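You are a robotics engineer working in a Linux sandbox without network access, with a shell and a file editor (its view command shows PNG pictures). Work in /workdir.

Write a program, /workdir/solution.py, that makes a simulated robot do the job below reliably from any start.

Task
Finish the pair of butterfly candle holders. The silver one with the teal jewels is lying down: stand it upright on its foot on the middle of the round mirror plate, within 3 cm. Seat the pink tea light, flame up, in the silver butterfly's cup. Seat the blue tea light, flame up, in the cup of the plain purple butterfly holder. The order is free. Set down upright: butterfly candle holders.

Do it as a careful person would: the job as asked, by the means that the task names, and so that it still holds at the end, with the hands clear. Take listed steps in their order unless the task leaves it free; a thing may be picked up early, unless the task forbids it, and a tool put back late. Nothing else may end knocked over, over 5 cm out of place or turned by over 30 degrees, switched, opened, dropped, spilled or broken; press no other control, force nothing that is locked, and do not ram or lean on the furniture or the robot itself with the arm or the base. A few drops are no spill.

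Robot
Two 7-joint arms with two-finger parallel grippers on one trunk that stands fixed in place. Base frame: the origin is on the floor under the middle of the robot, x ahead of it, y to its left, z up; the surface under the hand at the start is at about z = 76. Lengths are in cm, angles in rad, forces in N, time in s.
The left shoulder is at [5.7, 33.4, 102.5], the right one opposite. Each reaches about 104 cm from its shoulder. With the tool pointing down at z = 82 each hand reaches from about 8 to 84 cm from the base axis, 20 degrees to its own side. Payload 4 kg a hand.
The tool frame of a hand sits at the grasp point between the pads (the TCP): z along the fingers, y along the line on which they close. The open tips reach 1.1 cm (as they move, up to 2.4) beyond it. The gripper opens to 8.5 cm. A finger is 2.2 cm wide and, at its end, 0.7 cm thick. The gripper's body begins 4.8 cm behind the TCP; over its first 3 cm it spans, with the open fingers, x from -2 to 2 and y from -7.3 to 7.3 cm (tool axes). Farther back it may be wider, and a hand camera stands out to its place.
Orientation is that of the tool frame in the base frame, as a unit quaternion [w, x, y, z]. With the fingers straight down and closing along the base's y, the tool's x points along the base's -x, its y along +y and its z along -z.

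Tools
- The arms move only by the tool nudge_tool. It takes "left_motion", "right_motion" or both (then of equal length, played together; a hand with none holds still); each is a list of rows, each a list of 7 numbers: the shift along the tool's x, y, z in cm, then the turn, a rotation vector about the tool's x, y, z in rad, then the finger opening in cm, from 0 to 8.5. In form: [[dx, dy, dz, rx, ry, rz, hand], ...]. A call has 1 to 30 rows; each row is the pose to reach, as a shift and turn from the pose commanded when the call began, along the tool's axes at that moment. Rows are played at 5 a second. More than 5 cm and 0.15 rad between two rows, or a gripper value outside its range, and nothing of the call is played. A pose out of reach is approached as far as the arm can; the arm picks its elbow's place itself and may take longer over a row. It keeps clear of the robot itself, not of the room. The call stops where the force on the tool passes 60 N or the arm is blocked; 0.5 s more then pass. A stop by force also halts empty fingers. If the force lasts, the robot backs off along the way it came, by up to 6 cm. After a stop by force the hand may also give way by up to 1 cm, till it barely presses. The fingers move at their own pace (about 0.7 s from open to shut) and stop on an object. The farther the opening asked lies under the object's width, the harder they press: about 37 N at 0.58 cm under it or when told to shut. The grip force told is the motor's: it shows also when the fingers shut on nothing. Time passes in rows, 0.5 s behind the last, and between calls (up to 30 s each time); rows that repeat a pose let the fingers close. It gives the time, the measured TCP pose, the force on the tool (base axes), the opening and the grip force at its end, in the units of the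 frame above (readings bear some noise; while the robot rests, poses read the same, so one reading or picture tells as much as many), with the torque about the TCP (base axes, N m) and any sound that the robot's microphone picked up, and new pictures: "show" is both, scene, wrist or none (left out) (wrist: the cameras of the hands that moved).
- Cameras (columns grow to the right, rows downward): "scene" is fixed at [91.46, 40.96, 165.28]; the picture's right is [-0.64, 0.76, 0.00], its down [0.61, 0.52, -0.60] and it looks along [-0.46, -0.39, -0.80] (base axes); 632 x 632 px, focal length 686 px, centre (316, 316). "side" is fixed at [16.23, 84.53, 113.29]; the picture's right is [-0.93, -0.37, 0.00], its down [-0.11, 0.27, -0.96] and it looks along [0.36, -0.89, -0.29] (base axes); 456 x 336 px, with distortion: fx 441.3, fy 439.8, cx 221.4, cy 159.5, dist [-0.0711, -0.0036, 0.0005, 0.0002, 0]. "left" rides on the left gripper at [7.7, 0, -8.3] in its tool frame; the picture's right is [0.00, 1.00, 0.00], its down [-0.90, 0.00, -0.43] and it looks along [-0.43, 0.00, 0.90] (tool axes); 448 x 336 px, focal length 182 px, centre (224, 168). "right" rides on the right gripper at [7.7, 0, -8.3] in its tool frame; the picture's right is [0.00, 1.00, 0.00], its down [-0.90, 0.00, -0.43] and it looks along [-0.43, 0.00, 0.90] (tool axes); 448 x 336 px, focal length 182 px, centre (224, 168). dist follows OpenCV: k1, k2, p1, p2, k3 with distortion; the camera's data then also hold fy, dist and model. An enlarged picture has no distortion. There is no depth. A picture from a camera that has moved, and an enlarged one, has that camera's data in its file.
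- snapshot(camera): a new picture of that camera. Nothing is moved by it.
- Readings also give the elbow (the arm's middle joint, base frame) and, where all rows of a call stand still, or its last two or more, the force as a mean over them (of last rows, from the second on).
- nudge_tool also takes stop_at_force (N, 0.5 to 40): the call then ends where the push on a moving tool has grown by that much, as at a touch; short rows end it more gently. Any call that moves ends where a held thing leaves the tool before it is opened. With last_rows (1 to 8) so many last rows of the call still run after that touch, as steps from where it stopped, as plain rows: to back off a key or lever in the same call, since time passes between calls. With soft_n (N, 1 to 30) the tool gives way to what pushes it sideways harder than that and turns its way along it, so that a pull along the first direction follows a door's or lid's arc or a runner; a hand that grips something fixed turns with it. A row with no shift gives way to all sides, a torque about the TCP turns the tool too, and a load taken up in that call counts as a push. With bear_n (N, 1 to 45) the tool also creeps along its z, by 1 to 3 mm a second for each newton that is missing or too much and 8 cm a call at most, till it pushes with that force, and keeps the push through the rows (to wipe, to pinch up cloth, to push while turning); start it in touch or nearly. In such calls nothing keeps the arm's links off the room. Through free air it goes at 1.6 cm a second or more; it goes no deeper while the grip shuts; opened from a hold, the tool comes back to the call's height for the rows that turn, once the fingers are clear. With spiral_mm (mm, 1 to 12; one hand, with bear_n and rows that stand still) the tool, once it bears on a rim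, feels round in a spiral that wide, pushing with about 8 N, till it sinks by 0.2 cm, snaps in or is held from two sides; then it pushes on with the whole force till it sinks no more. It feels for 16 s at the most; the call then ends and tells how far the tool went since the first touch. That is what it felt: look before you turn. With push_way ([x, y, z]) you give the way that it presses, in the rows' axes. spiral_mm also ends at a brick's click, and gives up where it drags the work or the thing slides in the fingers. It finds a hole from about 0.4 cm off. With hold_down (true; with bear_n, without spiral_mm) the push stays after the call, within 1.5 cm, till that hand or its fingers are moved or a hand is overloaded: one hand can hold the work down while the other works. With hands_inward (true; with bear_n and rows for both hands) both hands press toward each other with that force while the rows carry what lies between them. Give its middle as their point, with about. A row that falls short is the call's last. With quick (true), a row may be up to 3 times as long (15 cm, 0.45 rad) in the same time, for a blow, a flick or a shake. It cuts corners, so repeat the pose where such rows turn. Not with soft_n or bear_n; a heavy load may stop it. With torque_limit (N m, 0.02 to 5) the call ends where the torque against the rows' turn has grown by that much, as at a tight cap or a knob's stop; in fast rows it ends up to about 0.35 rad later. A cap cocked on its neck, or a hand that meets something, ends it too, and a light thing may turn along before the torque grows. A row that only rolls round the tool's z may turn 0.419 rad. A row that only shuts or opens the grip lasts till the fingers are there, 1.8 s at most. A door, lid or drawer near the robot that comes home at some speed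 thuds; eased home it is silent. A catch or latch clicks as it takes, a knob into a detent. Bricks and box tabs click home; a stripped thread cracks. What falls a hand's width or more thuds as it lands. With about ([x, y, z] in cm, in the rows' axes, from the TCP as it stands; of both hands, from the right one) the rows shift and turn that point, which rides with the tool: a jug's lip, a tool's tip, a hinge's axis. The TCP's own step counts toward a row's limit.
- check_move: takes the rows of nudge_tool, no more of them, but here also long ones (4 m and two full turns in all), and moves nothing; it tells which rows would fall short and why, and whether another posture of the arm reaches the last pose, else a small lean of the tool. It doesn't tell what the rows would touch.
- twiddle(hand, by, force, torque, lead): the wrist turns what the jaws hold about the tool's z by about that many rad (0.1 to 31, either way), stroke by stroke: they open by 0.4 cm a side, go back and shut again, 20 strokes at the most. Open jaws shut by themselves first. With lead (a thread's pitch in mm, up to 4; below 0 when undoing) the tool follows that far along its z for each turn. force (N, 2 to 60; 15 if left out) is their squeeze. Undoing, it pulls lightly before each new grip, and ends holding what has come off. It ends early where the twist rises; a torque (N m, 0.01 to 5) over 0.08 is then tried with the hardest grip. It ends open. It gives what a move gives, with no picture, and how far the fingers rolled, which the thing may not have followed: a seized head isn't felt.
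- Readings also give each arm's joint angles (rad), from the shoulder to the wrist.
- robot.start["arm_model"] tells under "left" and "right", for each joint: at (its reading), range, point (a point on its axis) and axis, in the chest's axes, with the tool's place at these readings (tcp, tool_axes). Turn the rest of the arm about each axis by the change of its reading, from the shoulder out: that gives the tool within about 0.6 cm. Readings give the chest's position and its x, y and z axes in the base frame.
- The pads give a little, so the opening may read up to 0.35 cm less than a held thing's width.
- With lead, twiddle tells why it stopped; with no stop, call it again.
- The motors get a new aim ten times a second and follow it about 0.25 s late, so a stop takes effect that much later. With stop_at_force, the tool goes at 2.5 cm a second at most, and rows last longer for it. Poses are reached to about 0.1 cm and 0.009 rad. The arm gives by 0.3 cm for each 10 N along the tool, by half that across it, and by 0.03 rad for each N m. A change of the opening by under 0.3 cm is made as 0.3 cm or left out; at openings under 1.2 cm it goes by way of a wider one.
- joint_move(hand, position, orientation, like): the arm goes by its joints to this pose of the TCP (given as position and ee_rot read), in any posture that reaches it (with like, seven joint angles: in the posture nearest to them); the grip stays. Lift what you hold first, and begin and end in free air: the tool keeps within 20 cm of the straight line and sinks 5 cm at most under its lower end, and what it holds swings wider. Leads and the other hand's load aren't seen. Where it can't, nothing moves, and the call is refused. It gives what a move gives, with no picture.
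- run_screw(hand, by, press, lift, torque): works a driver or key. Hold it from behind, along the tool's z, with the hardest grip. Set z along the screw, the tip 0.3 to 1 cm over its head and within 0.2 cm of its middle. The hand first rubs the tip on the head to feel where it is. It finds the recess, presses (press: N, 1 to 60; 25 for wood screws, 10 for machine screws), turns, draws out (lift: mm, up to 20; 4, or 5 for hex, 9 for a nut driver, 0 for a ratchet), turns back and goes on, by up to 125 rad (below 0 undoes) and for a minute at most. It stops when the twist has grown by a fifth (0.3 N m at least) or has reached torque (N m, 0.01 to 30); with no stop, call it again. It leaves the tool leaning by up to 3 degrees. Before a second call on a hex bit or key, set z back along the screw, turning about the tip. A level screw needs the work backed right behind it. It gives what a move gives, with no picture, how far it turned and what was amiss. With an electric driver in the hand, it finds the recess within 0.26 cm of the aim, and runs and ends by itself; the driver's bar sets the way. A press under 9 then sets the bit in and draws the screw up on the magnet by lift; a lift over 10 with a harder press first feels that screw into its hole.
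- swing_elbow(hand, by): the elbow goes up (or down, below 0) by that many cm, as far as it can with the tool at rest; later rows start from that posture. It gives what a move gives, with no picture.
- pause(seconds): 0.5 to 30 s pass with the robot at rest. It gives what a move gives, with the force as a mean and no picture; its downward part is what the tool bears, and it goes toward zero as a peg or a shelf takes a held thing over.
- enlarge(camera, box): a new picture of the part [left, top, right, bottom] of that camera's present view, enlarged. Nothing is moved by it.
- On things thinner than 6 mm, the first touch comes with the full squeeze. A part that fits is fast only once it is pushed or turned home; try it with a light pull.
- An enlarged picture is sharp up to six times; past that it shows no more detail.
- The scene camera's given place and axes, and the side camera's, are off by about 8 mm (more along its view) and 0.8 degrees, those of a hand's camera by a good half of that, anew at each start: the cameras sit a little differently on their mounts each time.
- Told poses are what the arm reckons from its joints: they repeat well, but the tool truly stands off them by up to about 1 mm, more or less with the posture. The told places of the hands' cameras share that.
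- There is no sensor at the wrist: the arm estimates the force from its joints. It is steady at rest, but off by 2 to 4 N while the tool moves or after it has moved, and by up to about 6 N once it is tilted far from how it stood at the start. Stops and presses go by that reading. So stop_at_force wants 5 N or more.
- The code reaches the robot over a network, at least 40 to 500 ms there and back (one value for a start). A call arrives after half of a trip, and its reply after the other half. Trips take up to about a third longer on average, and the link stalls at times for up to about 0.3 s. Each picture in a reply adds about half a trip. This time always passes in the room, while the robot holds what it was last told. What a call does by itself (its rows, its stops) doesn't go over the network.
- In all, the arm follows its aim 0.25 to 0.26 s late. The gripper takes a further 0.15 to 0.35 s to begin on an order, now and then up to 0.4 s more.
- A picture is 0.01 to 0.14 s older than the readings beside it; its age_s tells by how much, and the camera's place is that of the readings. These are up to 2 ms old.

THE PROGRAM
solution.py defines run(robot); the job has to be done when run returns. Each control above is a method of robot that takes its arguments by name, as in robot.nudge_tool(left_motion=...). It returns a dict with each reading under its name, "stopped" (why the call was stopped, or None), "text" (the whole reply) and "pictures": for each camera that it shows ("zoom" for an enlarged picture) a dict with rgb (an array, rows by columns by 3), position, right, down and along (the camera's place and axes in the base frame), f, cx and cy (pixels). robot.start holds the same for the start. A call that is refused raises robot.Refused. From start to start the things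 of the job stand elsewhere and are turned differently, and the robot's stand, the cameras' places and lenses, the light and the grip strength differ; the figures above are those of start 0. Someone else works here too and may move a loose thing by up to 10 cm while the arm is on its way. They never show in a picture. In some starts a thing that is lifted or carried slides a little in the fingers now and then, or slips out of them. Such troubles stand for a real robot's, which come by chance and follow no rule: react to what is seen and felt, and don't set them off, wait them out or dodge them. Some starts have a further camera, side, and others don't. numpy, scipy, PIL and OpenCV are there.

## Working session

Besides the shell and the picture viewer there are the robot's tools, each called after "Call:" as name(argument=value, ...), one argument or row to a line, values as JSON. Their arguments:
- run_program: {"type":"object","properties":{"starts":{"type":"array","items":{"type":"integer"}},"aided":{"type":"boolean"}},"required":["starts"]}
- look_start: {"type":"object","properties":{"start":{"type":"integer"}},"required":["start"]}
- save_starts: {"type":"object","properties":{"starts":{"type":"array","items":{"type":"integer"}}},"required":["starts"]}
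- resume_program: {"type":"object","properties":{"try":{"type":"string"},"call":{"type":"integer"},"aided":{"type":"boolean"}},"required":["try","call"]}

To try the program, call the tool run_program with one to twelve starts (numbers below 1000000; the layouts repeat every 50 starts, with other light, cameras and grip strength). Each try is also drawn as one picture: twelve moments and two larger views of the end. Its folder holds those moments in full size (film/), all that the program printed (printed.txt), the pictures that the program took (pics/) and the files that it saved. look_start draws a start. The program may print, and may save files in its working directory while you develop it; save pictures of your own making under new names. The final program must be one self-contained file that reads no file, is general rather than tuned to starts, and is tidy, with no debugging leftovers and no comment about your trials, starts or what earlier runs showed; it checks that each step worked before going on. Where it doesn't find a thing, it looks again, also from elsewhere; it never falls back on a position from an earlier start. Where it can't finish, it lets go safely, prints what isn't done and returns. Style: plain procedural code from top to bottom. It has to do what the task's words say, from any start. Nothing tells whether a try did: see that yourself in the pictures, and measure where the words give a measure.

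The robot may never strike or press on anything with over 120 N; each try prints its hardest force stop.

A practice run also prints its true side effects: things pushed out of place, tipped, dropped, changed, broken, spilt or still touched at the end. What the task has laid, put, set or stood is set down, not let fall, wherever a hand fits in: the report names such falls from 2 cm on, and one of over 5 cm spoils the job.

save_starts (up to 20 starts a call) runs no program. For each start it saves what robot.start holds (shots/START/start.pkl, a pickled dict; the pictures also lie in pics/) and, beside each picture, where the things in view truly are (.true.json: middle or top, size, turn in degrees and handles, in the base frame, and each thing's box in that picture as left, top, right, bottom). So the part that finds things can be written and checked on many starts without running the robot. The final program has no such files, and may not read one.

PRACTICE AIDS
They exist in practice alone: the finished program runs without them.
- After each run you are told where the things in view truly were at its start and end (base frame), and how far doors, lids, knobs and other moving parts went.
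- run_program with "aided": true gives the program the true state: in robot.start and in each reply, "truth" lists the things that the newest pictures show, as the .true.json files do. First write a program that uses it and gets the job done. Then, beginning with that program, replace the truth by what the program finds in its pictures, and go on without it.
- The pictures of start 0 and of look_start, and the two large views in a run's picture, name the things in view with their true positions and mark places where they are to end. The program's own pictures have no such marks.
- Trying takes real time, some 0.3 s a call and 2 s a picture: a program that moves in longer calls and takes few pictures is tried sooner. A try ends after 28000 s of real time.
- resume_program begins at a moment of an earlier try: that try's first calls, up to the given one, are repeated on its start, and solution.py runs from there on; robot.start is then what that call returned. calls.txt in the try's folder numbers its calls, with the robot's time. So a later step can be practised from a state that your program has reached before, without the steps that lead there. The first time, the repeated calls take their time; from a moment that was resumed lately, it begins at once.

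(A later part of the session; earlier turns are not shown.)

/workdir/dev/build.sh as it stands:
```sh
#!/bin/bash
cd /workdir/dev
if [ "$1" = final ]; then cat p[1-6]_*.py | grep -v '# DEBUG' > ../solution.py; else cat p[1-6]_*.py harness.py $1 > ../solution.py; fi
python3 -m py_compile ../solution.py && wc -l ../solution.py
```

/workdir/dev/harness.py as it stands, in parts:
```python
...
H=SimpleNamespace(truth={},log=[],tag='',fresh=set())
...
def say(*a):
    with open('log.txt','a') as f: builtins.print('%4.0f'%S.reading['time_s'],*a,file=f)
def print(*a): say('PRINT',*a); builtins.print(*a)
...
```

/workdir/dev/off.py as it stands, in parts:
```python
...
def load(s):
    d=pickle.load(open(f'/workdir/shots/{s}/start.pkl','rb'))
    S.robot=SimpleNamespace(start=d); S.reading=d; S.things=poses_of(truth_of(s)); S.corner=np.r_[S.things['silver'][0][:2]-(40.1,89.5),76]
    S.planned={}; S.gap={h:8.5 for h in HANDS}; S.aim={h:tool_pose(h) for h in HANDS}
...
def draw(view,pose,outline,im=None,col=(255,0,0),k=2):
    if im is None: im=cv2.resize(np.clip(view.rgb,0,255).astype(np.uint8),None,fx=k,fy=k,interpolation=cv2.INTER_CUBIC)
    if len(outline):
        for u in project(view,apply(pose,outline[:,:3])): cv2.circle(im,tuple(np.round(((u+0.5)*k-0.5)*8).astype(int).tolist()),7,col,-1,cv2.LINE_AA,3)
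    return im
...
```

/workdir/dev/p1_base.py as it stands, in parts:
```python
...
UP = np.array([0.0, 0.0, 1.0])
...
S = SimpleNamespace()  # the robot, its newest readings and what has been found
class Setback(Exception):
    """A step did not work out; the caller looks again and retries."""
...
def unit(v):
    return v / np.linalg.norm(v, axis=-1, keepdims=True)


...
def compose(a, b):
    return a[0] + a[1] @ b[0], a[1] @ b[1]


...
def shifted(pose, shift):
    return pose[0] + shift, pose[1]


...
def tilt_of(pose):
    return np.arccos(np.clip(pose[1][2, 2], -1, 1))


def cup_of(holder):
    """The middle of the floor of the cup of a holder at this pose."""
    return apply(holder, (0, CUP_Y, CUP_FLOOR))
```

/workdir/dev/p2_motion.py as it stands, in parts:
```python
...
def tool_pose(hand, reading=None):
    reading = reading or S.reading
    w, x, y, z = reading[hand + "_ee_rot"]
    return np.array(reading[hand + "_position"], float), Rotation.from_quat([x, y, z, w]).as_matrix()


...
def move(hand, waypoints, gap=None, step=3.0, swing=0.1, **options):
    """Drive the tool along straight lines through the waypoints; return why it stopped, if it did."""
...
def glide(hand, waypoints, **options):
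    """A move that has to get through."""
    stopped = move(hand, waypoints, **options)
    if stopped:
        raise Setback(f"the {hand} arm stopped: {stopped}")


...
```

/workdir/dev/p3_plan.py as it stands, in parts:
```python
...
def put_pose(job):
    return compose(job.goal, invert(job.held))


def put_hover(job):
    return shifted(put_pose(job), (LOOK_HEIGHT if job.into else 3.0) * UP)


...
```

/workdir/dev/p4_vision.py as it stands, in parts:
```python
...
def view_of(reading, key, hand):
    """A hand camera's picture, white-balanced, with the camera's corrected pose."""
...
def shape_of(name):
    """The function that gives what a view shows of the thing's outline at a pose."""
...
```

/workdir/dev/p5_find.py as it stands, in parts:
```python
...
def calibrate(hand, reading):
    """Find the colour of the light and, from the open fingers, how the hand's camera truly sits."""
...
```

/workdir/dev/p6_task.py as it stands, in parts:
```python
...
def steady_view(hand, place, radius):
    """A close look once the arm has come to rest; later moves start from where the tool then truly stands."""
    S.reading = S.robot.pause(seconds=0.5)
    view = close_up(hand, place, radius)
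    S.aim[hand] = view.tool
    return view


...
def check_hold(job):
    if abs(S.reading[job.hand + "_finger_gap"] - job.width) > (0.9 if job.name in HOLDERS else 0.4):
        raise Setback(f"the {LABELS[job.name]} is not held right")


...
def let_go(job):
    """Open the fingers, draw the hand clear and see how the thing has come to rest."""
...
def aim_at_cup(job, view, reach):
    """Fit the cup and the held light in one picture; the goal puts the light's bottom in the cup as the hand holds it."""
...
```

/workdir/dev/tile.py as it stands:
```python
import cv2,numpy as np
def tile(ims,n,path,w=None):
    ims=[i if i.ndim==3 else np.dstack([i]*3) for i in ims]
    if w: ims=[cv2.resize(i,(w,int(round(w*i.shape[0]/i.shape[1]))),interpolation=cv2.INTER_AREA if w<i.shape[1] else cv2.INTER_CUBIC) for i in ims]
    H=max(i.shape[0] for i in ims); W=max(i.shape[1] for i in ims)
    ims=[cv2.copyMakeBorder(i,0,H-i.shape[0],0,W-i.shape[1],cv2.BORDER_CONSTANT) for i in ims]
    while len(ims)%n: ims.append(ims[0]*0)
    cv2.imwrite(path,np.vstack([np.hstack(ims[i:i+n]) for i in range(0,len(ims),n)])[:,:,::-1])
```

Call:
run_program(
  starts=[1],
  aided=true,
)

```text
start 1: the program ran to its end; ended at 473 s after 219 calls; force stops 0; side effects: none; picture: runs/012_start1/film.png
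truly, at the start (base frame, cm): jewelled butterfly candle holder middle [72.9, 10.3, 77.8], turned 154.0 degrees; mirror candle plate top [44.9, 5.3, 76.3], turned -24.0 degrees; pink battery tea light middle [49.6, 20.4, 77.8], turned 63.0 degrees; tea light cup top [75.1, 14.7, 79.0], turned 154.0 degrees; blue battery tea light middle [54.5, 41.8, 77.8], turned -49.0 degrees; plain holder cup top [55.2, -34.7, 76.4], turned -91.0 degrees; seven-stone rhinestone strip middle [64.0, 39.1, 76.1], turned -86.0 degrees; seven-stone rhinestone strip middle [66.0, 39.3, 76.1], turned -86.0 degrees; seven-stone rhinestone strip middle [68.0, 39.4, 76.1], turned -86.0 degrees; spare rhinestone sheet middle [69.0, 39.5, 76.0], turned -86.0 degrees; wax gem picker middle [69.0, 31.5, 76.3], turned -4.0 degrees; tweezers leg middle [67.0, 28.3, 76.4], turned to -0.0 degrees (shut 0.0, open 4.0); tweezers middle [67.7, 27.9, 76.5], turned 7.0 degrees; seven-stone rhinestone strip middle [70.0, 39.6, 76.1], turned -86.0 degrees; seven-stone rhinestone strip middle [72.0, 39.7, 76.1], turned -86.0 degrees; seven-stone rhinestone strip middle [74.0, 39.8, 76.1], turned -86.0 degrees
truly, at the end (base frame, cm): jewelled butterfly candle holder middle [45.0, 5.6, 81.7], turned -1.0 degrees; mirror candle plate top [44.9, 5.3, 76.3], turned -24.0 degrees; pink battery tea light middle [45.0, 6.4, 78.5], turned 146.0 degrees; tea light cup top [45.0, 6.4, 76.7], turned -1.0 degrees; blue battery tea light middle [55.2, -34.7, 78.2], turned -42.0 degrees; plain holder cup top [55.2, -34.7, 76.4], turned -91.0 degrees; lamp arm middle [82.9, -36.1, 117.2], turned to 0.0 degrees (shut -60.0, open 60.0); glue gun switch middle [68.9, -28.6, 89.3], slid to 0.0 (shut 0.0, open 0.7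); hot glue stick middle [66.9, -29.0, 87.3], turned 10.0 degrees; glue gun trigger middle [70.8, -28.3, 83.8], slid to -0.0 (shut 0.0, open 0.8); cordless glue gun middle [72.6, -28.0, 82.5], turned 10.0 degrees; plain butterfly candle holder middle [54.4, -34.6, 81.4], turned -99.0 degrees
truly, parts that move: tweezers leg turns from 0 (shut) to 4 (open) degrees: -0 at the start, -0 to -0 on the way, -0 at the end; glue gun switch slides from 0 (shut) to 7 (open) mm: 0 at the start, 0 to 0 on the way, 0 at the end; glue gun trigger slides from 0 (shut) to 8 (open) mm: -0 at the start, -0 to -0 on the way, -0 at the end; lamp arm turns from -60 (shut) to 60 (open) degrees: 0 at the start, 0 to 0 on the way, 0 at the end
Done: the silver holder stands on the mirror and both tea lights are seated.
```

```bash
cd /workdir && cat runs/012_start1/log.txt
```

```text
   0 calib left 0.92 [ 0.03 -0.16  0.24]
   0 calib right 0.91 [ 0.16 -0.48 -0.26]
  11   table True [ 35.21 -75.04  76.  ] [ 0.25 -0.27]
  11     search mirror l #4 share 0.45 
  11   find mirror True [45.    5.57 76.05] tilt 0.00 
  11     search purple r #5 share 0.56 err [ 0.23 -0.1   0.01] 0.5deg
  11   find purple True [ 53.35 -34.49  80.86] tilt 0.00 err [ 0.23 -0.1   0.01] 0.5deg
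  11     search silver r #6 share 0.23 err [  8.64 -57.65  -0.68] 168.8deg BAD
  11     search silver l #7 share 0.34 err [  8.4  -51.91  -0.95] 178.6deg BAD
  11     search silver r #8 share 0.26 err [ 19.64 -60.16  -0.67] 148.5deg BAD
  11     search silver l #9 share 0.34 err [  8.38 -51.88  -0.92] 178.4deg BAD
  11     search silver l #10 share 0.46 err [-0.1   0.23  0.57] 0.6deg
  11   find silver True [72.8  10.53 79.78] tilt 1.96 err [-0.1   0.23  0.57] 0.6deg
  11     search blue l #11 share 0.58 err [0.15 0.   0.1 ] 0.1deg
  11   find blue True [54.65 41.8  77.25] tilt 0.00 err [0.15 0.   0.1 ] 0.1deg
  11     search pink l #12 share 0.61 err [0.2  0.02 0.07] 0.1deg
  11   find pink True [49.8  20.42 77.22] tilt 0.00 err [0.2  0.02 0.07] 0.1deg
  11 JOB blue left into None score 1.00 chain 0.77 cost 0.03 goal [52.21 -9.   76.  ] 90 cpu 40
  88     track blue l #13 share 0.61 err [-0.07 -0.01  0.04] 0.3deg
  93     track blue l #14 share 0.61 err [-0.07 -0.02  0.04] 0.1deg
  98     track blue l #15 share 0.67 err [-0.04  0.    0.01] 0.1deg
 112     hold blue #16 gap 3.72 [-0.15 -0.    0.11] [-0.06 -0.58  0.01] err [-0.01 -0.01 -0.09] 0.6deg
 118     stop left stopped in row 8 (left hand): the force on the tool changed by as much as was asked; the c [52.29 -8.96 79.14] [-1.7, -0.7, 1.3]
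 118   let go at [ 0.01 -0.06 -0.07] stopped in row 8 (left hand): the force on the tool changed by as much as was asked; the commanded pose now lies on the row's line, as far along as the tool got
 124     track blue l #17 share 0.69 err [-0.02 -0.02  0.07] 0.2deg
 141   find mirror True [45.    5.57 76.05] tilt 0.00 err [0.1  0.27 0.1 ] 0.2deg (stale)
 141   find purple True [ 53.35 -34.49  80.86] tilt 0.00 err [ 0.23 -0.1   0.01] 0.5deg
 141   find silver True [72.8  10.53 79.78] tilt 1.96 err [-0.1   0.23  0.57] 0.6deg
 141   find blue True [52.18 -8.92 77.22] tilt 0.00 err [-0.02 -0.02  0.07] 0.2deg
 141   find pink True [49.8  20.42 77.22] tilt 0.00 err [0.2  0.02 0.07] 0.1deg
 141 JOB blue right into purple score 0.55 chain 0.55 cost 0.00 goal [ 55.43 -34.84  76.42] 81 cpu 47
 175     track blue r #25 share 0.69 err [-0.08  0.04  0.13] 0.5deg
 180     track blue r #26 share 0.64 err [-0.04  0.01  0.1 ] 0.4deg
 185     track blue r #27 share 0.67 err [0.   0.02 0.11] 0.3deg
 199     track purple r #28 share 0.63 err [-0.01  0.12  0.04] 1.5deg
 199     hold blue #28 gap 3.69 [ 0.02 -0.    0.43] [ 0.08 -0.21 -0.04] err [-0.04  0.11  0.01] 1.3deg
 205     track purple r #29 share 0.75 err [0.02 0.05 0.03] 0.3deg
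 205     hold blue #29 gap 3.69 [ 0.02 -0.    0.43] [ 0.05 -0.14 -0.02] err [-0.05  0.07  0.  ] 0.8deg
 211     stop right stopped in row 7 (right hand): the force on the tool changed by as much as was asked; the  [ 55.74 -34.85  81.2 ] [-1.5, 0.8, 0.3]
 213     track purple r #30 share 0.76 err [0.03 0.06 0.03] 0.9deg
 213     hold blue #30 gap 3.69 [ 0.03 -0.    0.43] [ 0.1   0.12 -0.04] err [-0.09  0.06 -0.01] 0.3deg
 219     stop right stopped in row 8 (right hand): the force on the tool changed by as much as was asked; the  [ 55.69 -34.84  80.88] [-1.9, -0.6, 1.6]
 219   let go at [-0.01 -0.07  0.95] stopped in row 8 (right hand): the force on the tool changed by as much as was asked; the commanded pose now lies on the row's line, as far along as the tool got
 225     track purple r #31 share 0.71 err [-0.06  0.09  0.09] 0.6deg
 225     track blue r #31 share 0.78 err [-0.05  0.06  0.15] 0.1deg
 245   find mirror True [45.    5.57 76.05] tilt 0.00 err [0.1  0.27 0.1 ] 0.2deg (stale)
 245   find purple True [ 53.06 -34.3   80.94] tilt 0.01 err [-0.06  0.09  0.09] 0.6deg
 245   find silver True [72.8  10.53 79.78] tilt 1.96 err [-0.1   0.23  0.57] 0.6deg
 245   find blue True [ 55.15 -34.64  77.7 ] tilt 0.00 err [-0.05  0.06  0.15] 0.1deg
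 245   find pink True [49.8  20.42 77.22] tilt 0.00 err [0.2  0.02 0.07] 0.1deg
 245 JOB silver right into None score 0.86 chain 0.86 cost 0.00 goal [45.    5.57 76.35] 90 cpu 59
 279     track silver r #39 share 0.47 err [ 0.08 -0.13  0.09] 0.3deg
 284     track silver r #40 share 0.50 err [ 0.05 -0.11  0.09] 0.3deg
 290     track silver r #41 share 0.48 err [ 0.06 -0.08  0.04] 0.2deg
 308     hold silver #42 gap 7.36 [-0.04  0.06 -0.14] [-1.27 -2.98  0.13] err [0.02 0.04 0.06] 0.8deg
 314     stop right stopped in row 8 (right hand): the force on the tool changed by as much as was asked; the  [45.01  3.92 79.5 ] [-1.7, 2.3, -0.9]
 314   let go at [0.02 0.07 0.03] stopped in row 8 (right hand): the force on the tool changed by as much as was asked; the commanded pose now lies on the row's line, as far along as the tool got
 320     track silver r #43 share 0.53 err [ 0.05 -0.11  0.02] 0.6deg
 335   find mirror True [45.    5.57 76.05] tilt 0.00 err [0.1  0.27 0.1 ] 0.2deg (stale)
 335   find purple True [ 53.06 -34.3   80.94] tilt 0.01 err [-0.06  0.09  0.09] 0.6deg
 335   find silver True [44.93  4.19 81.17] tilt 0.01 err [ 0.05 -0.11  0.02] 0.6deg
 335   find blue True [ 55.15 -34.64  77.7 ] tilt 0.00 err [-0.05  0.06  0.15] 0.1deg
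 335   find pink True [49.8  20.42 77.22] tilt 0.00 err [0.2  0.02 0.07] 0.1deg
 335 JOB pink left into silver score 1.00 chain 0.90 cost 0.00 goal [44.97  6.25 76.7 ] 179 cpu 66
 368     track pink l #51 share 0.62 err [-0.08  0.05  0.06] 0.4deg
 373     track pink l #52 share 0.59 err [-0.07  0.03  0.04] 0.2deg
 378     track pink l #53 share 0.65 err [-0.05  0.05  0.03] 0.2deg
 392     track silver l #54 share 0.54 err [-0.07  0.07  0.02] 0.6deg
 392     hold pink #54 gap 3.69 [-0.1  -0.    0.24] [ 0.   -1.01  0.02] err [-0.09 -0.18 -0.05] 2.4deg
 398     track silver l #55 share 0.68 err [-0.03  0.1  -0.05] 0.7deg
 398     hold pink #55 gap 3.69 [-0.09 -0.    0.22] [-0.1  -0.94  0.06] err [ 0.   -0.06 -0.07] 2.3deg
 403     stop left stopped in row 6 (left hand): the force on the tool changed by as much as was asked; the c [44.94  7.04 81.28] [-1.2, 0.3, 0.1]
 406     track silver l #56 share 0.70 err [ 0.01  0.08 -0.04] 0.9deg
 406     hold pink #56 gap 3.69 [-0.09  0.    0.23] [-0.09 -0.99  0.05] err [-0.08 -0.17 -0.1 ] 3.8deg
 411     stop left stopped in row 7 (left hand): the force on the tool changed by as much as was asked; the c [44.96  7.05 81.28] [0.6, 0.3, -0.2]
 414     track silver l #57 share 0.66 err [-0.1   0.09 -0.04] 0.7deg
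 414     hold pink #57 gap 3.69 [-0.09 -0.    0.22] [-0.04 -0.97  0.04] err [-0.08 -0.09 -0.11] 2.4deg
 419     stop left stopped in row 5 (left hand): the force on the tool changed by as much as was asked; the c [45.04  7.1  81.29] [0.6, 1.9, 1.0]
 421     track silver l #58 share 0.68 err [-0.08  0.06 -0.04] 0.4deg
 421     hold pink #58 gap 3.69 [-0.08 -0.    0.22] [ 0.01 -0.77  0.  ] err [-0.08 -0.14 -0.04] 2.2deg
 426     stop left stopped in row 5 (left hand): the force on the tool changed by as much as was asked; the c [44.85  7.06 81.27] [1.0, -0.9, 1.3]
 429     track silver l #59 share 0.67 err [-0.08  0.06 -0.04] 0.4deg
 429     hold pink #59 gap 3.69 [-0.07 -0.    0.21] [ 0.02 -0.75 -0.  ] err [-0.   -0.08 -0.11] 2.1deg
 434     stop left stopped in row 6 (left hand): the force on the tool changed by as much as was asked; the c [45.02  7.14 81.28] [-0.2, -0.1, 1.6]
 437     track silver l #60 share 0.69 err [-0.05  0.07 -0.03] 0.8deg
 437     hold pink #60 gap 3.69 [-0.08 -0.    0.22] [-0.02 -0.77  0.02] err [-0.   -0.12 -0.11] 2.2deg
 443   let go at [ 0.02 -0.11  0.6 ] None
 449     track silver l #61 share 0.72 err [-0.06 -0.03  0.06] 0.5deg
 449     track pink l #61 share 0.72 err [-0.08 -0.05  0.14] 0.2deg
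 468   find mirror True [45.    5.57 76.05] tilt 0.00 err [0.1  0.27 0.1 ] 0.2deg (stale)
 468   find purple True [ 53.06 -34.3   80.94] tilt 0.01 err [-0.06  0.09  0.09] 0.6deg
 468   find silver True [44.92  4.27 81.21] tilt 0.00 err [-0.06 -0.03  0.06] 0.5deg
 468   find blue True [ 55.15 -34.64  77.7 ] tilt 0.00 err [-0.05  0.06  0.15] 0.1deg
 468   find pink True [44.92  6.35 77.99] tilt 0.00 err [-0.08 -0.05  0.14] 0.2deg
 468 PRINT Done: the silver holder stands on the mirror and both tea lights are seated.
 468 END cpu 73
```

View /workdir/runs/012_start1/film.png

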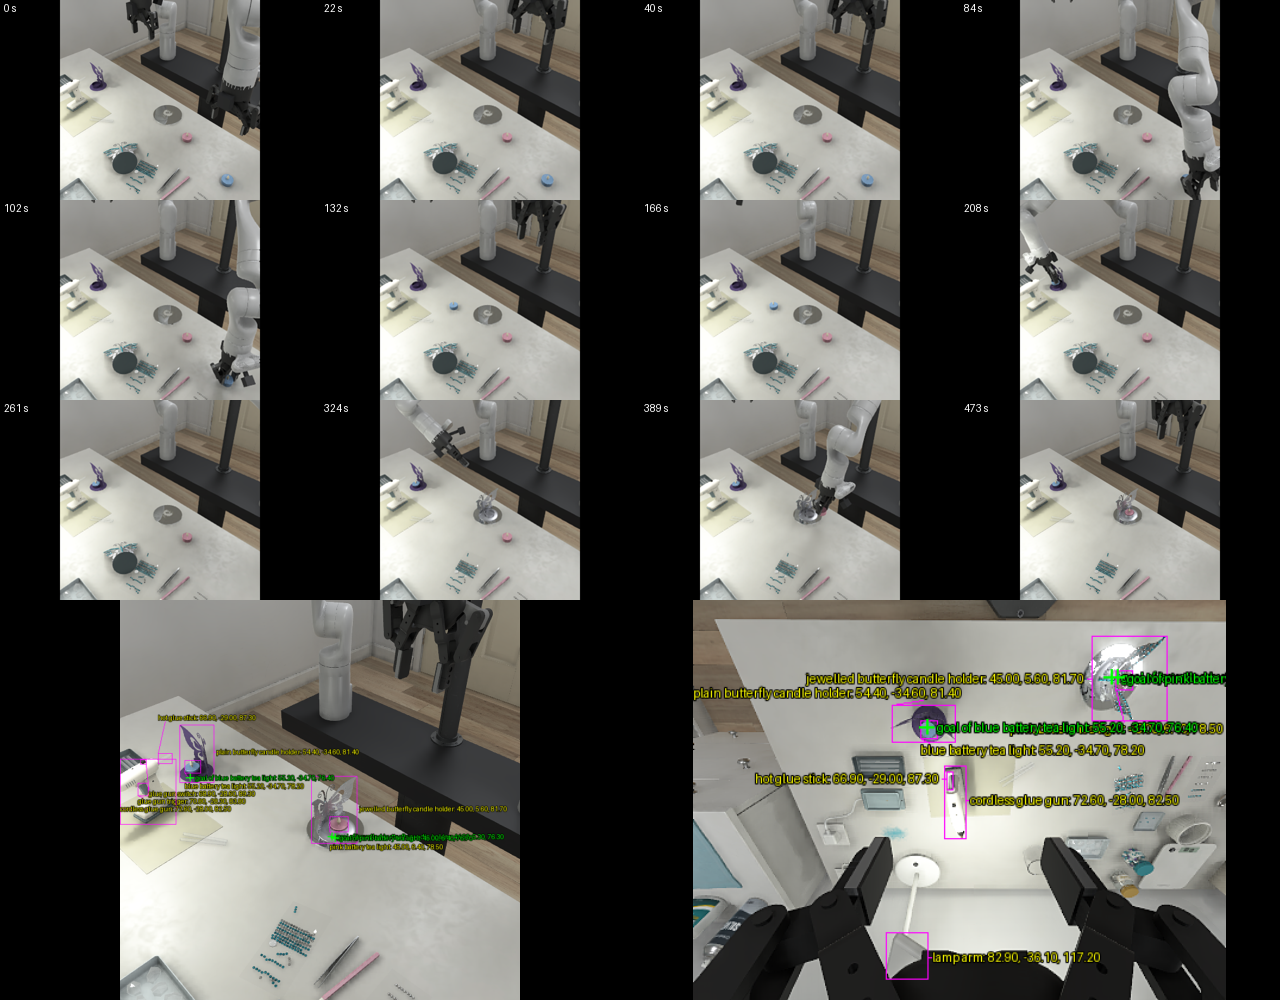

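```bash
cd /workdir/dev && cat >> off.py <<'E'
class Run:
    def __init__(s,name):
        s.dir=glob.glob('/workdir/runs/'+name)[0]; s.L=pickle.load(open(s.dir+'/views.pkl','rb')); s.cams=None
    def rd(s,i):
        e=s.L[i]; h=e['hand']; p=dict(e['pic']); p['rgb']=cv2.imdecode(p['rgb'],-1)
        return {'pictures':{h:p},h+'_finger_gap':e['gap'],h+'_position':e['tool'][0],h+'_ee_rot':np.roll(Rotation.from_matrix(e['tool'][1]).as_quat(),1)}
    def view(s,i):
        if s.cams is None:
            S.cameras={}
            for k in (0,1): calibrate(s.L[k]['hand'],s.rd(k))
            s.cams=S.cameras
        S.cameras=s.cams; e=s.L[i]; S.things=dict(e['things']); S.held=e['held']; S.corner=e['corner']
        return view_of(s.rd(i),e['hand'],e['hand'])
def runs(pattern):
    for d in sorted(glob.glob('/workdir/runs/'+pattern)):
        if os.path.exists(d+'/views.pkl'): yield Run(d.split('/')[-1])
E
cat > show.py <<'E'
exec(open('off.py').read())
r=Run(sys.argv[1]); ims=[]; k=int(os.environ.get('K',2))
for i in map(int,sys.argv[3:]):
    v=r.view(i); im=draw(v,None,[],k=k)
    for kind,name,a,res in r.L[i]['calls']:
        pose=compose(v.tool,res) if kind=='hold' else res[0]
        if pose is not None and not os.environ.get('RAW'): draw(v,pose,shape_of(name)(v,pose),im,(255,0,0) if kind=='hold' else (0,255,0),k)
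    cv2.putText(im,'#%d'%i,(4,18),0,0.6,(255,255,0),2); ims.append(im)
tile.tile(ims,int(sys.argv[2]),'a.png')
E
python3 show.py 012_start1 2 55 29 7 10; python3 - <<'E'
exec(open('off.py').read())
r=Run('012_start1')
for i in (29,30,54,55,56,57,58,59,60):
    e=r.L[i]; print(i,[ (t['name'][:6],t['centre'],t['yaw'],t['tilt']) for t in e['raw']], e['tool'][0])
E
```

```text
Traceback (most recent call last):
  File "<stdin>", line 4, in <module>
KeyError: 'centre'
```

View /workdir/dev/a.png

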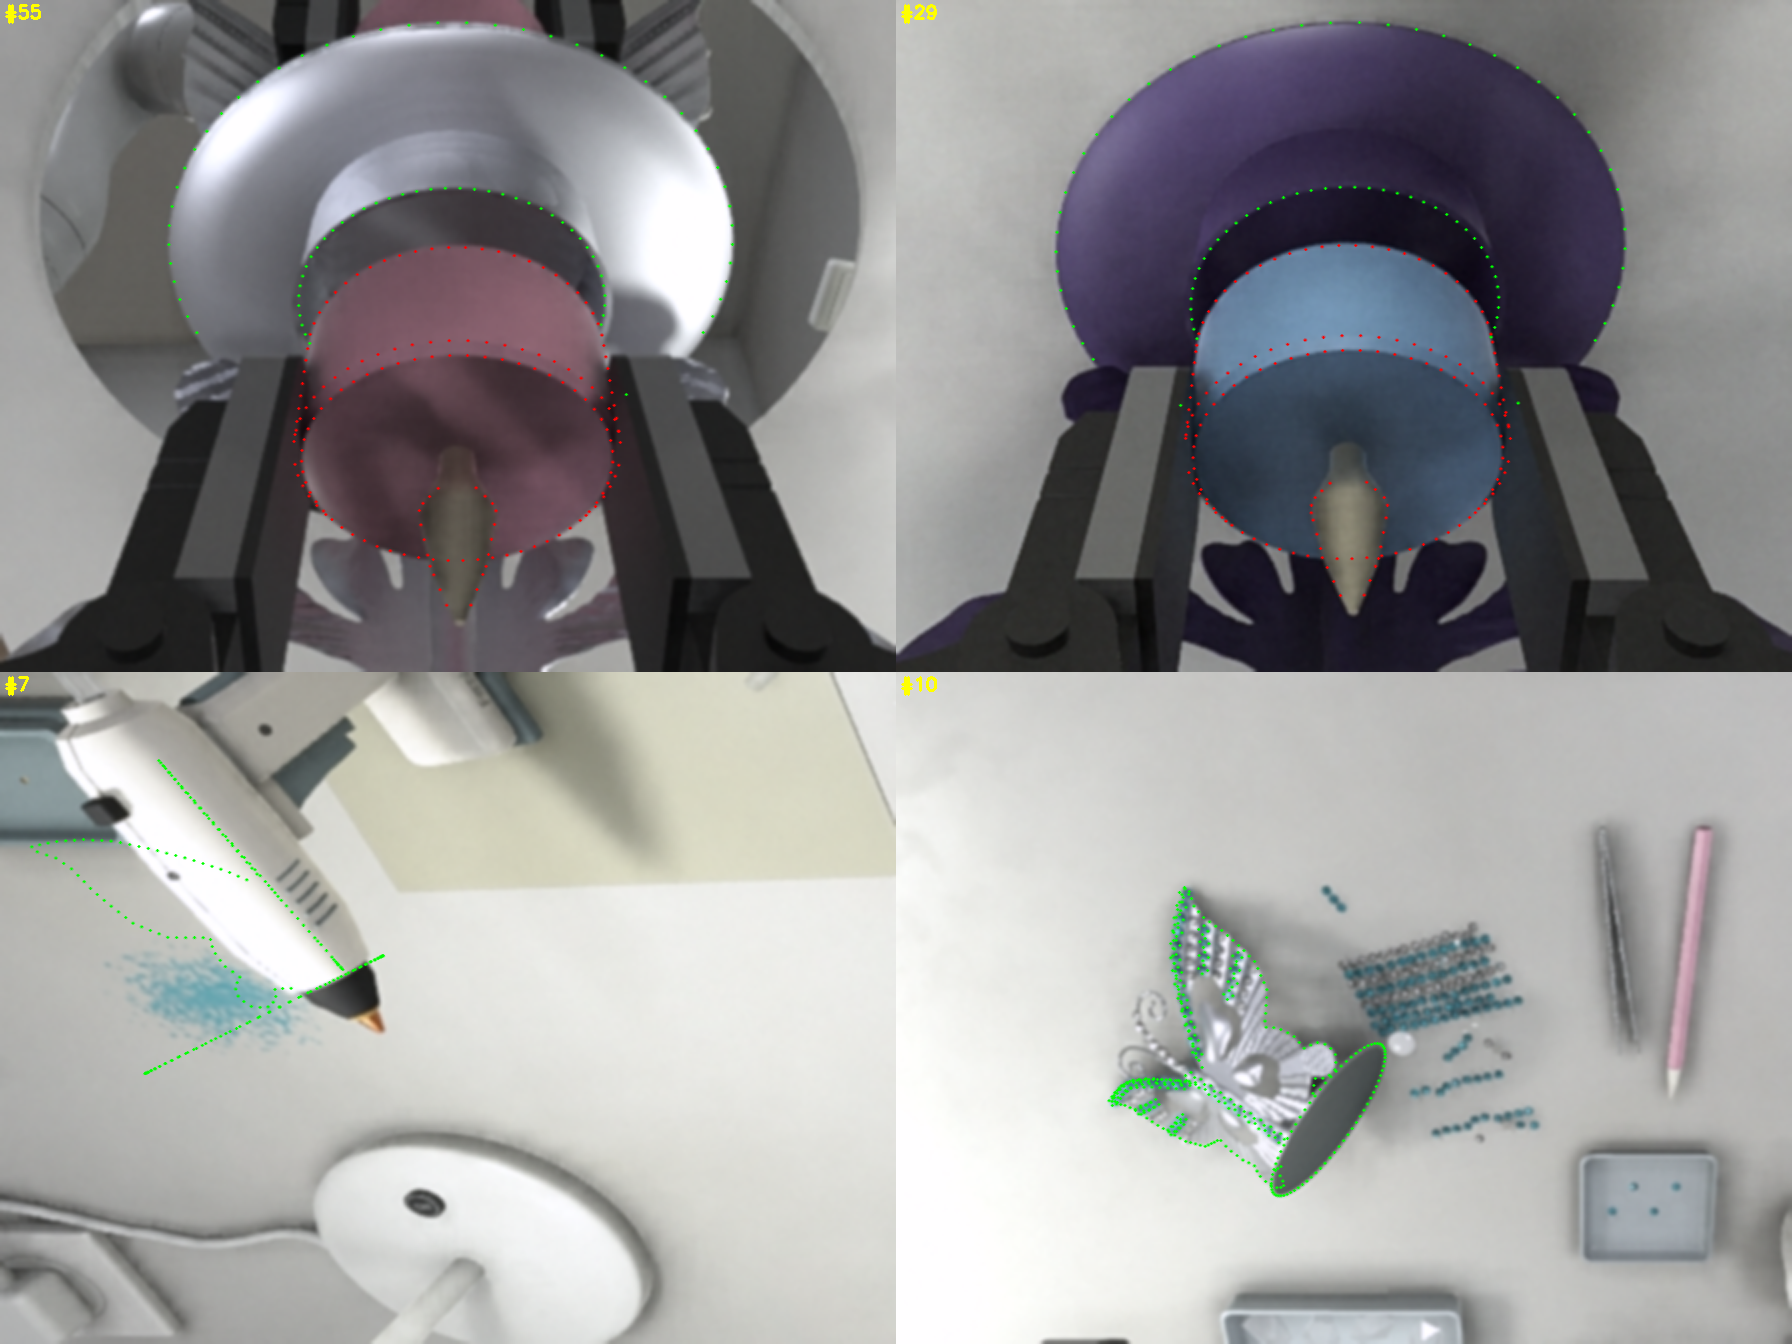

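```bash
cd /workdir/dev && cat > x_probe.py <<'E'

def seat(job):
    hand = job.hand
    job.attitude = put_pose(job)[1]
    aim_at_cup(job, steady_view(hand, cup_of(S.things[job.into]) + 3.2 * UP, 6.0), 1.5)
    glide(hand, [put_hover(job)])
    u=unit(job.attitude[:,0]*(1,1,0)); v=np.cross(UP,u)
    def probe(du,dv):
        glide(hand, [shifted(put_pose(job), 2.2 * UP)], step=0.6)
        aim_at_cup(job, steady_view(hand, cup_of(S.things[job.into]) + 1.8 * UP, 4.4), 0.4)
        put = shifted(put_pose(job), du*u+dv*v)
        glide(hand, [shifted(put, 2.2 * UP), shifted(put, 1.8 * UP)], step=0.2)
        st=move(hand, [shifted(put, 0.65 * UP)], step=0.15, stop_at_force=5)
        check_hold(job)
        d=tool_pose(hand)[0]-put[0]
        say('PROBE',job.name,hand,'%.2f %.2f  depth %.2f'%(du,dv,d[2]),'lat %.2f %.2f'%(d@u,d@v),'tilt %.3f'%tilt_of(job.goal),bool(st),'#%d'%(len(H.log)-1))
        return d[2]<1.08
    us=np.arange(-0.32,0.33,0.08); ok=[probe(x,0) for x in us]
    u0=us[ok].mean() if any(ok) else -0.1
    vs=np.array([-0.24,-0.16,-0.08,0.08,0.16,0.24]); ok=[probe(u0,x) for x in vs]
    v0=np.r_[0,vs[ok]].mean()
    if probe(u0,v0): return let_go(job)
    raise Setback('no')
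E
./build.sh x_probe.py
```

```text
1456 ../solution.py
```

Call:
run_program(
  starts=[3,5,6,8,10,11],
  aided=true,
)

```text
start 3: the program ran to its end; ended at 646 s after 343 calls; force stops 0; side effects: none; picture: runs/013_start3/film.png
truly, at the start (base frame, cm): jewelled butterfly candle holder middle [77.9, 10.3, 77.8], turned 154.0 degrees; mirror candle plate top [53.3, 12.6, 76.3], turned 159.0 degrees; pink battery tea light middle [44.4, 36.2, 77.8], turned -86.0 degrees; tea light cup top [80.1, 14.7, 79.0], turned 154.0 degrees; blue battery tea light middle [47.6, 42.2, 77.8], turned -94.0 degrees; plain holder cup top [52.4, -35.4, 76.4], turned 151.0 degrees; seven-stone rhinestone strip middle [69.0, 39.1, 76.1], turned -86.0 degrees; seven-stone rhinestone strip middle [71.0, 39.3, 76.1], turned -86.0 degrees; tweezers leg middle [72.0, 28.3, 76.4], turned to -0.0 degrees (shut 0.0, open 4.0); tweezers middle [72.7, 27.9, 76.5], turned 7.0 degrees; seven-stone rhinestone strip middle [73.0, 39.4, 76.1], turned -86.0 degrees; wax gem picker middle [74.0, 31.5, 76.3], turned -4.0 degrees; spare rhinestone sheet middle [74.0, 39.5, 76.0], turned -86.0 degrees; mirror candle plate middle [53.3, 12.6, 76.1], turned 159.0 degrees; seven-stone rhinestone strip middle [75.0, 39.6, 76.1], turned -86.0 degrees; seven-stone rhinestone strip middle [77.0, 39.7, 76.1], turned -86.0 degrees
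truly, at the end (base frame, cm): jewelled butterfly candle holder middle [53.9, 12.3, 81.7], turned -60.0 degrees; mirror candle plate top [53.3, 12.6, 76.3], turned 159.0 degrees; pink battery tea light middle [54.6, 12.7, 78.5], turned -54.0 degrees; tea light cup top [54.5, 12.7, 76.7], turned -60.0 degrees; blue battery tea light middle [52.4, -35.3, 78.2], turned 137.0 degrees; plain holder cup top [52.4, -35.4, 76.4], turned 152.0 degrees; lamp arm middle [87.9, -36.1, 117.2], turned to 0.0 degrees (shut -60.0, open 60.0); glue gun switch middle [73.9, -28.6, 89.3], slid to 0.0 (shut 0.0, open 0.7); hot glue stick middle [71.9, -29.0, 87.3], turned 10.0 degrees; plain butterfly candle holder middle [52.9, -34.7, 81.4], turned 144.0 degrees
truly, parts that move: tweezers leg turns from 0 (shut) to 4 (open) degrees: -0 at the start, -0 to -0 on the way, -0 at the end; glue gun switch slides from 0 (shut) to 7 (open) mm: 0 at the start, 0 to 0 on the way, 0 at the end; lamp arm turns from -60 (shut) to 60 (open) degrees: 0 at the start, 0 to 0 on the way, 0 at the end; glue gun trigger slides from 0 (shut) to 8 (open) mm: -0 at the start, -0 to -0 on the way, -0 at the end
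Done: the silver holder stands on the mirror and both tea lights are seated.

start 5: the program ran to its end; ended at 821 s after 466 calls; force stops 0; side effects: none; picture: runs/013_start5/film.png
truly, at the start (base frame, cm): jewelled butterfly candle holder middle [72.9, 0.3, 77.8], turned 154.0 degrees; mirror candle plate top [47.5, -14.0, 76.3], turned 99.0 degrees; pink battery tea light middle [40.8, 13.9, 77.8], turned -8.0 degrees; tea light cup top [75.1, 4.7, 79.0], turned 154.0 degrees; blue battery tea light middle [49.3, 40.2, 77.8], turned -154.0 degrees; plain holder cup top [43.4, -33.1, 76.4], turned -120.0 degrees; plain butterfly candle holder middle [42.8, -32.6, 81.4], turned -128.0 degrees; mirror candle plate middle [47.5, -14.0, 76.1], turned 99.0 degrees; hot glue stick middle [66.9, -39.0, 87.3], turned 10.0 degrees; hot glue stick middle [66.7, -22.3, 76.5], turned 123.0 degrees; hot glue stick middle [67.7, -21.6, 76.5], turned 128.0 degrees; glue gun trigger middle [70.8, -38.3, 83.8], slid to -0.0 (shut 0.0, open 0.8); cordless glue gun middle [72.6, -38.0, 82.5], turned 10.0 degrees; seven-stone rhinestone strip middle [64.0, 29.1, 76.1], turned -86.0 degrees; tweezers leg middle [67.0, 18.3, 76.4], turned to -0.0 degrees (shut 0.0, open 4.0); tweezers middle [67.7, 17.9, 76.5], turned 7.0 degrees
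truly, at the end (base frame, cm): jewelled butterfly candle holder middle [47.7, -13.9, 81.7], turned -169.0 degrees; mirror candle plate top [47.5, -14.0, 76.3], turned 99.0 degrees; pink battery tea light middle [47.9, -14.6, 78.5], turned 114.0 degrees; tea light cup top [47.8, -14.6, 76.7], turned -169.0 degrees; blue battery tea light middle [43.4, -33.1, 78.2], turned 170.0 degrees; plain holder cup top [43.4, -33.1, 76.4], turned -120.0 degrees; lamp arm middle [82.9, -46.1, 117.2], turned to 0.0 degrees (shut -60.0, open 60.0); hot glue stick middle [66.9, -39.0, 87.3], turned 10.0 degrees; glue gun trigger middle [70.8, -38.3, 83.8], slid to -0.0 (shut 0.0, open 0.8)
truly, parts that move: glue gun trigger slides from 0 (shut) to 8 (open) mm: -0 at the start, -0 to -0 on the way, -0 at the end; tweezers leg turns from 0 (shut) to 4 (open) degrees: -0 at the start, -0 to -0 on the way, -0 at the end; lamp arm turns from -60 (shut) to 60 (open) degrees: 0 at the start, 0 to 0 on the way, 0 at the end
Setback: no
Done: the silver holder stands on the mirror and both tea lights are seated.

start 6: the program ran to its end; ended at 419 s after 290 calls; force stops 0; side effects: none; picture: runs/013_start6/film.png
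truly, at the start (base frame, cm): jewelled butterfly candle holder middle [72.9, 10.3, 77.8], turned 154.0 degrees; mirror candle plate top [55.1, 0.2, 76.3], turned -93.0 degrees; pink battery tea light middle [53.1, 11.6, 77.8], turned -120.0 degrees; tea light cup top [75.1, 14.7, 79.0], turned 154.0 degrees; blue battery tea light middle [45.7, 33.7, 77.8], turned -134.0 degrees; plain holder cup top [41.1, -23.5, 76.4], turned -142.0 degrees; plain butterfly candle holder middle [40.7, -22.8, 81.4], turned -150.0 degrees; mirror candle plate middle [55.1, 0.2, 76.1], turned -93.0 degrees; hot glue stick middle [66.9, -29.0, 87.3], turned 10.0 degrees; glue gun switch middle [68.9, -28.6, 89.3], slid to 0.0 (shut 0.0, open 0.7); seven-stone rhinestone strip middle [64.0, 39.1, 76.1], turned -86.0 degrees; tweezers leg middle [67.0, 28.3, 76.4], turned to -0.0 degrees (shut 0.0, open 4.0); tweezers middle [67.7, 27.9, 76.5], turned 7.0 degrees; seven-stone rhinestone strip middle [66.0, 39.3, 76.1], turned -86.0 degrees; wax gem picker middle [69.0, 31.5, 76.3], turned -4.0 degrees; hot glue stick middle [66.7, -12.3, 76.5], turned 123.0 degrees
truly, at the end (base frame, cm): jewelled butterfly candle holder middle [55.3, -0.3, 81.7], turned -91.0 degrees; mirror candle plate top [55.1, 0.2, 76.3], turned -93.0 degrees; pink battery tea light middle [53.1, 11.6, 77.8], turned -120.0 degrees; tea light cup top [56.1, -0.3, 76.7], turned -91.0 degrees; blue battery tea light middle [41.1, -23.4, 78.2], turned 4.0 degrees; plain holder cup top [41.1, -23.5, 76.4], turned -142.0 degrees; lamp arm middle [82.9, -36.1, 117.2], turned to 0.0 degrees (shut -60.0, open 60.0); glue gun switch middle [68.9, -28.6, 89.3], slid to 0.0 (shut 0.0, open 0.7); hot glue stick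 middle [66.9, -29.0, 87.3], turned 10.0 degrees; glue gun trigger middle [70.8, -28.3, 83.8], slid to -0.0 (shut 0.0, open 0.8); cordless glue gun middle [72.6, -28.0, 82.5], turned 10.0 degrees
truly, parts that move: glue gun switch slides from 0 (shut) to 7 (open) mm: 0 at the start, 0 to 0 on the way, 0 at the end; tweezers leg turns from 0 (shut) to 4 (open) degrees: -0 at the start, -0 to -0 on the way, -0 at the end; glue gun trigger slides from 0 (shut) to 8 (open) mm: -0 at the start, -0 to -0 on the way, -0 at the end; lamp arm turns from -60 (shut) to 60 (open) degrees: 0 at the start, 0 to 0 on the way, 0 at the end
Setback: the right arm stopped: stopped in row 14 (right hand): the held thing left the tool; the commanded pose is now the measured one
Setback: the blue tea light is not where it was
Setback: the right arm stopped: stopped in row 3 (right hand): the held thing left the tool; the commanded pose is now the measured one
Setback: nothing can be done with what is in view
Setback: nothing can be done with what is in view
Setback: nothing can be done with what is in view
Setback: nothing can be done with what is in view
Setback: nothing can be done with what is in view
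Setback: nothing can be done with what is in view
Setback: nothing can be done with what is in view
Setback: nothing can be done with what is in view
Not done: the pink tea light is not in its place.

start 8: the program ran to its end; ended at 470 s after 297 calls; force stops 0; side effects: none; picture: runs/013_start8/film.png
truly, at the start (base frame, cm): jewelled butterfly candle holder middle [77.9, 10.3, 77.8], turned 154.0 degrees; mirror candle plate top [47.5, -5.3, 76.3], turned -7.0 degrees; pink battery tea light middle [42.4, 19.4, 77.8], turned -8.0 degrees; tea light cup top [80.1, 14.7, 79.0], turned 154.0 degrees; blue battery tea light middle [55.4, 18.0, 77.8], turned -147.0 degrees; plain holder cup top [54.2, -23.0, 76.4], turned 119.0 degrees; mirror candle plate middle [47.5, -5.3, 76.1], turned -7.0 degrees; plain butterfly candle holder middle [54.9, -22.7, 81.4], turned 111.0 degrees; tweezers middle [72.7, 27.9, 76.5], turned 7.0 degrees; tweezers leg middle [72.0, 28.4, 76.4], turned to -0.0 degrees (shut 0.0, open 4.0); hot glue stick middle [71.9, -29.0, 87.3], turned 10.0 degrees; glue gun switch middle [73.9, -28.6, 89.3], slid to 0.0 (shut 0.0, open 0.7); seven-stone rhinestone strip middle [69.0, 39.2, 76.1], turned -86.0 degrees; wax gem picker middle [74.0, 31.5, 76.3], turned -4.0 degrees; seven-stone rhinestone strip middle [71.0, 39.3, 76.1], turned -86.0 degrees; large rhinestone sheet middle [76.5, 20.0, 76.0], turned -72.0 degrees
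truly, at the end (base frame, cm): jewelled butterfly candle holder middle [47.9, -5.7, 81.7], turned -135.0 degrees; mirror candle plate top [47.5, -5.3, 76.3], turned -7.0 degrees; pink battery tea light middle [48.4, -6.2, 78.5], turned 68.0 degrees; tea light cup top [48.5, -6.3, 76.7], turned -135.0 degrees; blue battery tea light middle [54.2, 11.5, 77.8], turned -155.0 degrees; plain holder cup top [54.2, -23.0, 76.4], turned 119.0 degrees; lamp arm middle [87.9, -36.1, 117.2], turned to 0.0 degrees (shut -60.0, open 60.0); glue gun switch middle [73.9, -28.6, 89.3], slid to 0.0 (shut 0.0, open 0.7); hot glue stick middle [71.9, -29.0, 87.3], turned 10.0 degrees; plain butterfly candle holder middle [54.9, -22.7, 81.4], turned 111.0 degrees
truly, parts that move: tweezers leg turns from 0 (shut) to 4 (open) degrees: -0 at the start, -0 to -0 on the way, -0 at the end; glue gun switch slides from 0 (shut) to 7 (open) mm: 0 at the start, 0 to 0 on the way, 0 at the end; glue gun trigger slides from 0 (shut) to 8 (open) mm: -0 at the start, -0 to -0 on the way, -0 at the end; lamp arm turns from -60 (shut) to 60 (open) degrees: 0 at the start, 0 to 0 on the way, 0 at the end
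Setback: the blue tea light is not where it was
Setback: the blue tea light lies otherwise than it seemed
Setback: nothing can be done with what is in view
Setback: nothing can be done with what is in view
Setback: nothing can be done with what is in view
Setback: nothing can be done with what is in view
Setback: nothing can be done with what is in view
Setback: nothing can be done with what is in view
Setback: nothing can be done with what is in view
Setback: nothing can be done with what is in view
Setback: nothing can be done with what is in view
Not done: the blue tea light is not in its place.

start 10: the program ran to its end; ended at 566 s after 337 calls; force stops 0; side effects: none; picture: runs/013_start10/film.png
truly, at the start (base frame, cm): jewelled butterfly candle holder middle [77.9, 5.3, 77.8], turned 154.0 degrees; mirror candle plate top [51.0, -3.4, 76.3], turned 137.0 degrees; pink battery tea light middle [51.5, 30.3, 77.8], turned 140.0 degrees; tea light cup top [80.1, 9.7, 79.0], turned 154.0 degrees; blue battery tea light middle [58.4, 40.0, 77.8], turned 42.0 degrees; plain holder cup top [46.5, -34.3, 76.4], turned 134.0 degrees; mirror candle plate middle [51.0, -3.4, 76.1], turned 137.0 degrees; plain butterfly candle holder middle [47.2, -33.8, 81.4], turned 126.0 degrees; hot glue stick middle [71.9, -34.0, 87.3], turned 10.0 degrees; hot glue stick middle [71.7, -17.3, 76.5], turned 123.0 degrees; hot glue stick middle [72.7, -16.6, 76.5], turned 128.0 degrees; seven-stone rhinestone strip middle [69.0, 34.1, 76.1], turned -86.0 degrees; seven-stone rhinestone strip middle [71.0, 34.3, 76.1], turned -86.0 degrees; tweezers leg middle [72.0, 23.3, 76.4], turned to -0.0 degrees (shut 0.0, open 4.0); tweezers middle [72.7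, 22.9, 76.5], turned 7.0 degrees; glue gun trigger middle [75.8, -33.3, 83.8], slid to -0.0 (shut 0.0, open 0.8)
truly, at the end (base frame, cm): jewelled butterfly candle holder middle [51.3, -4.0, 81.7], turned -90.0 degrees; mirror candle plate top [51.0, -3.4, 76.3], turned 137.0 degrees; pink battery tea light middle [52.1, -4.0, 78.5], turned 143.0 degrees; tea light cup top [52.1, -3.9, 76.7], turned -90.0 degrees; blue battery tea light middle [46.6, -34.1, 78.2], turned 76.0 degrees; plain holder cup top [46.5, -34.2, 76.4], turned 133.0 degrees; lamp arm middle [87.9, -41.1, 117.2], turned to 0.0 degrees (shut -60.0, open 60.0); hot glue stick middle [71.9, -34.0, 87.3], turned 10.0 degrees; plain butterfly candle holder middle [47.2, -33.7, 81.4], turned 125.0 degrees
truly, parts that move: tweezers leg turns from 0 (shut) to 4 (open) degrees: -0 at the start, -0 to -0 on the way, -0 at the end; glue gun trigger slides from 0 (shut) to 8 (open) mm: -0 at the start, -0 to -0 on the way, -0 at the end; lamp arm turns from -60 (shut) to 60 (open) degrees: 0 at the start, 0 to 0 on the way, 0 at the end; glue gun switch slides from 0 (shut) to 7 (open) mm: 0 at the start, 0 to 0 on the way, 0 at the end
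Done: the silver holder stands on the mirror and both tea lights are seated.

start 11: the program ran to its end; ended at 460 s after 299 calls; force stops 0; side effects: none; picture: runs/013_start11/film.png
truly, at the start (base frame, cm): jewelled butterfly candle holder middle [82.9, 10.3, 77.8], turned 154.0 degrees; mirror candle plate top [53.1, 6.1, 76.3], turned -48.0 degrees; pink battery tea light middle [53.0, 35.7, 77.8], turned 35.0 degrees; tea light cup top [85.1, 14.7, 79.0], turned 154.0 degrees; blue battery tea light middle [49.5, 19.4, 77.8], turned 3.0 degrees; plain holder cup top [62.2, -13.8, 76.4], turned -51.0 degrees; plain butterfly candle holder middle [61.5, -14.2, 81.4], turned -59.0 degrees; mirror candle plate middle [53.1, 6.1, 76.1], turned -48.0 degrees; seven-stone rhinestone strip middle [74.0, 39.1, 76.1], turned -86.0 degrees; hot glue stick middle [76.9, -29.0, 87.3], turned 10.0 degrees
truly, at the end (base frame, cm): jewelled butterfly candle holder middle [53.4, 6.1, 81.7], turned -75.0 degrees; mirror candle plate top [53.1, 6.1, 76.3], turned -48.0 degrees; pink battery tea light middle [54.3, 6.4, 78.5], turned 49.0 degrees; tea light cup top [54.2, 6.3, 76.7], turned -75.0 degrees; blue battery tea light middle [62.2, -13.9, 78.2], turned -116.0 degrees; plain holder cup top [62.1, -13.8, 76.4], turned -51.0 degrees; lamp arm middle [92.9, -36.1, 117.2], turned to 0.0 degrees (shut -60.0, open 60.0); glue gun switch middle [78.9, -28.6, 89.3], slid to 0.0 (shut 0.0, open 0.7); hot glue stick middle [76.9, -29.0, 87.3], turned 10.0 degrees
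truly, parts that move: glue gun switch slides from 0 (shut) to 7 (open) mm: 0 at the start, 0 to 0 on the way, 0 at the end; lamp arm turns from -60 (shut) to 60 (open) degrees: 0 at the start, 0 to 0 on the way, 0 at the end; glue gun trigger slides from 0 (shut) to 8 (open) mm: -0 at the start, -0 to -0 on the way, -0 at the end; tweezers leg turns from 0 (shut) to 4 (open) degrees: -0 at the start, -0 to -0 on the way, -0 at the end
Done: the silver holder stands on the mirror and both tea lights are seated.
```

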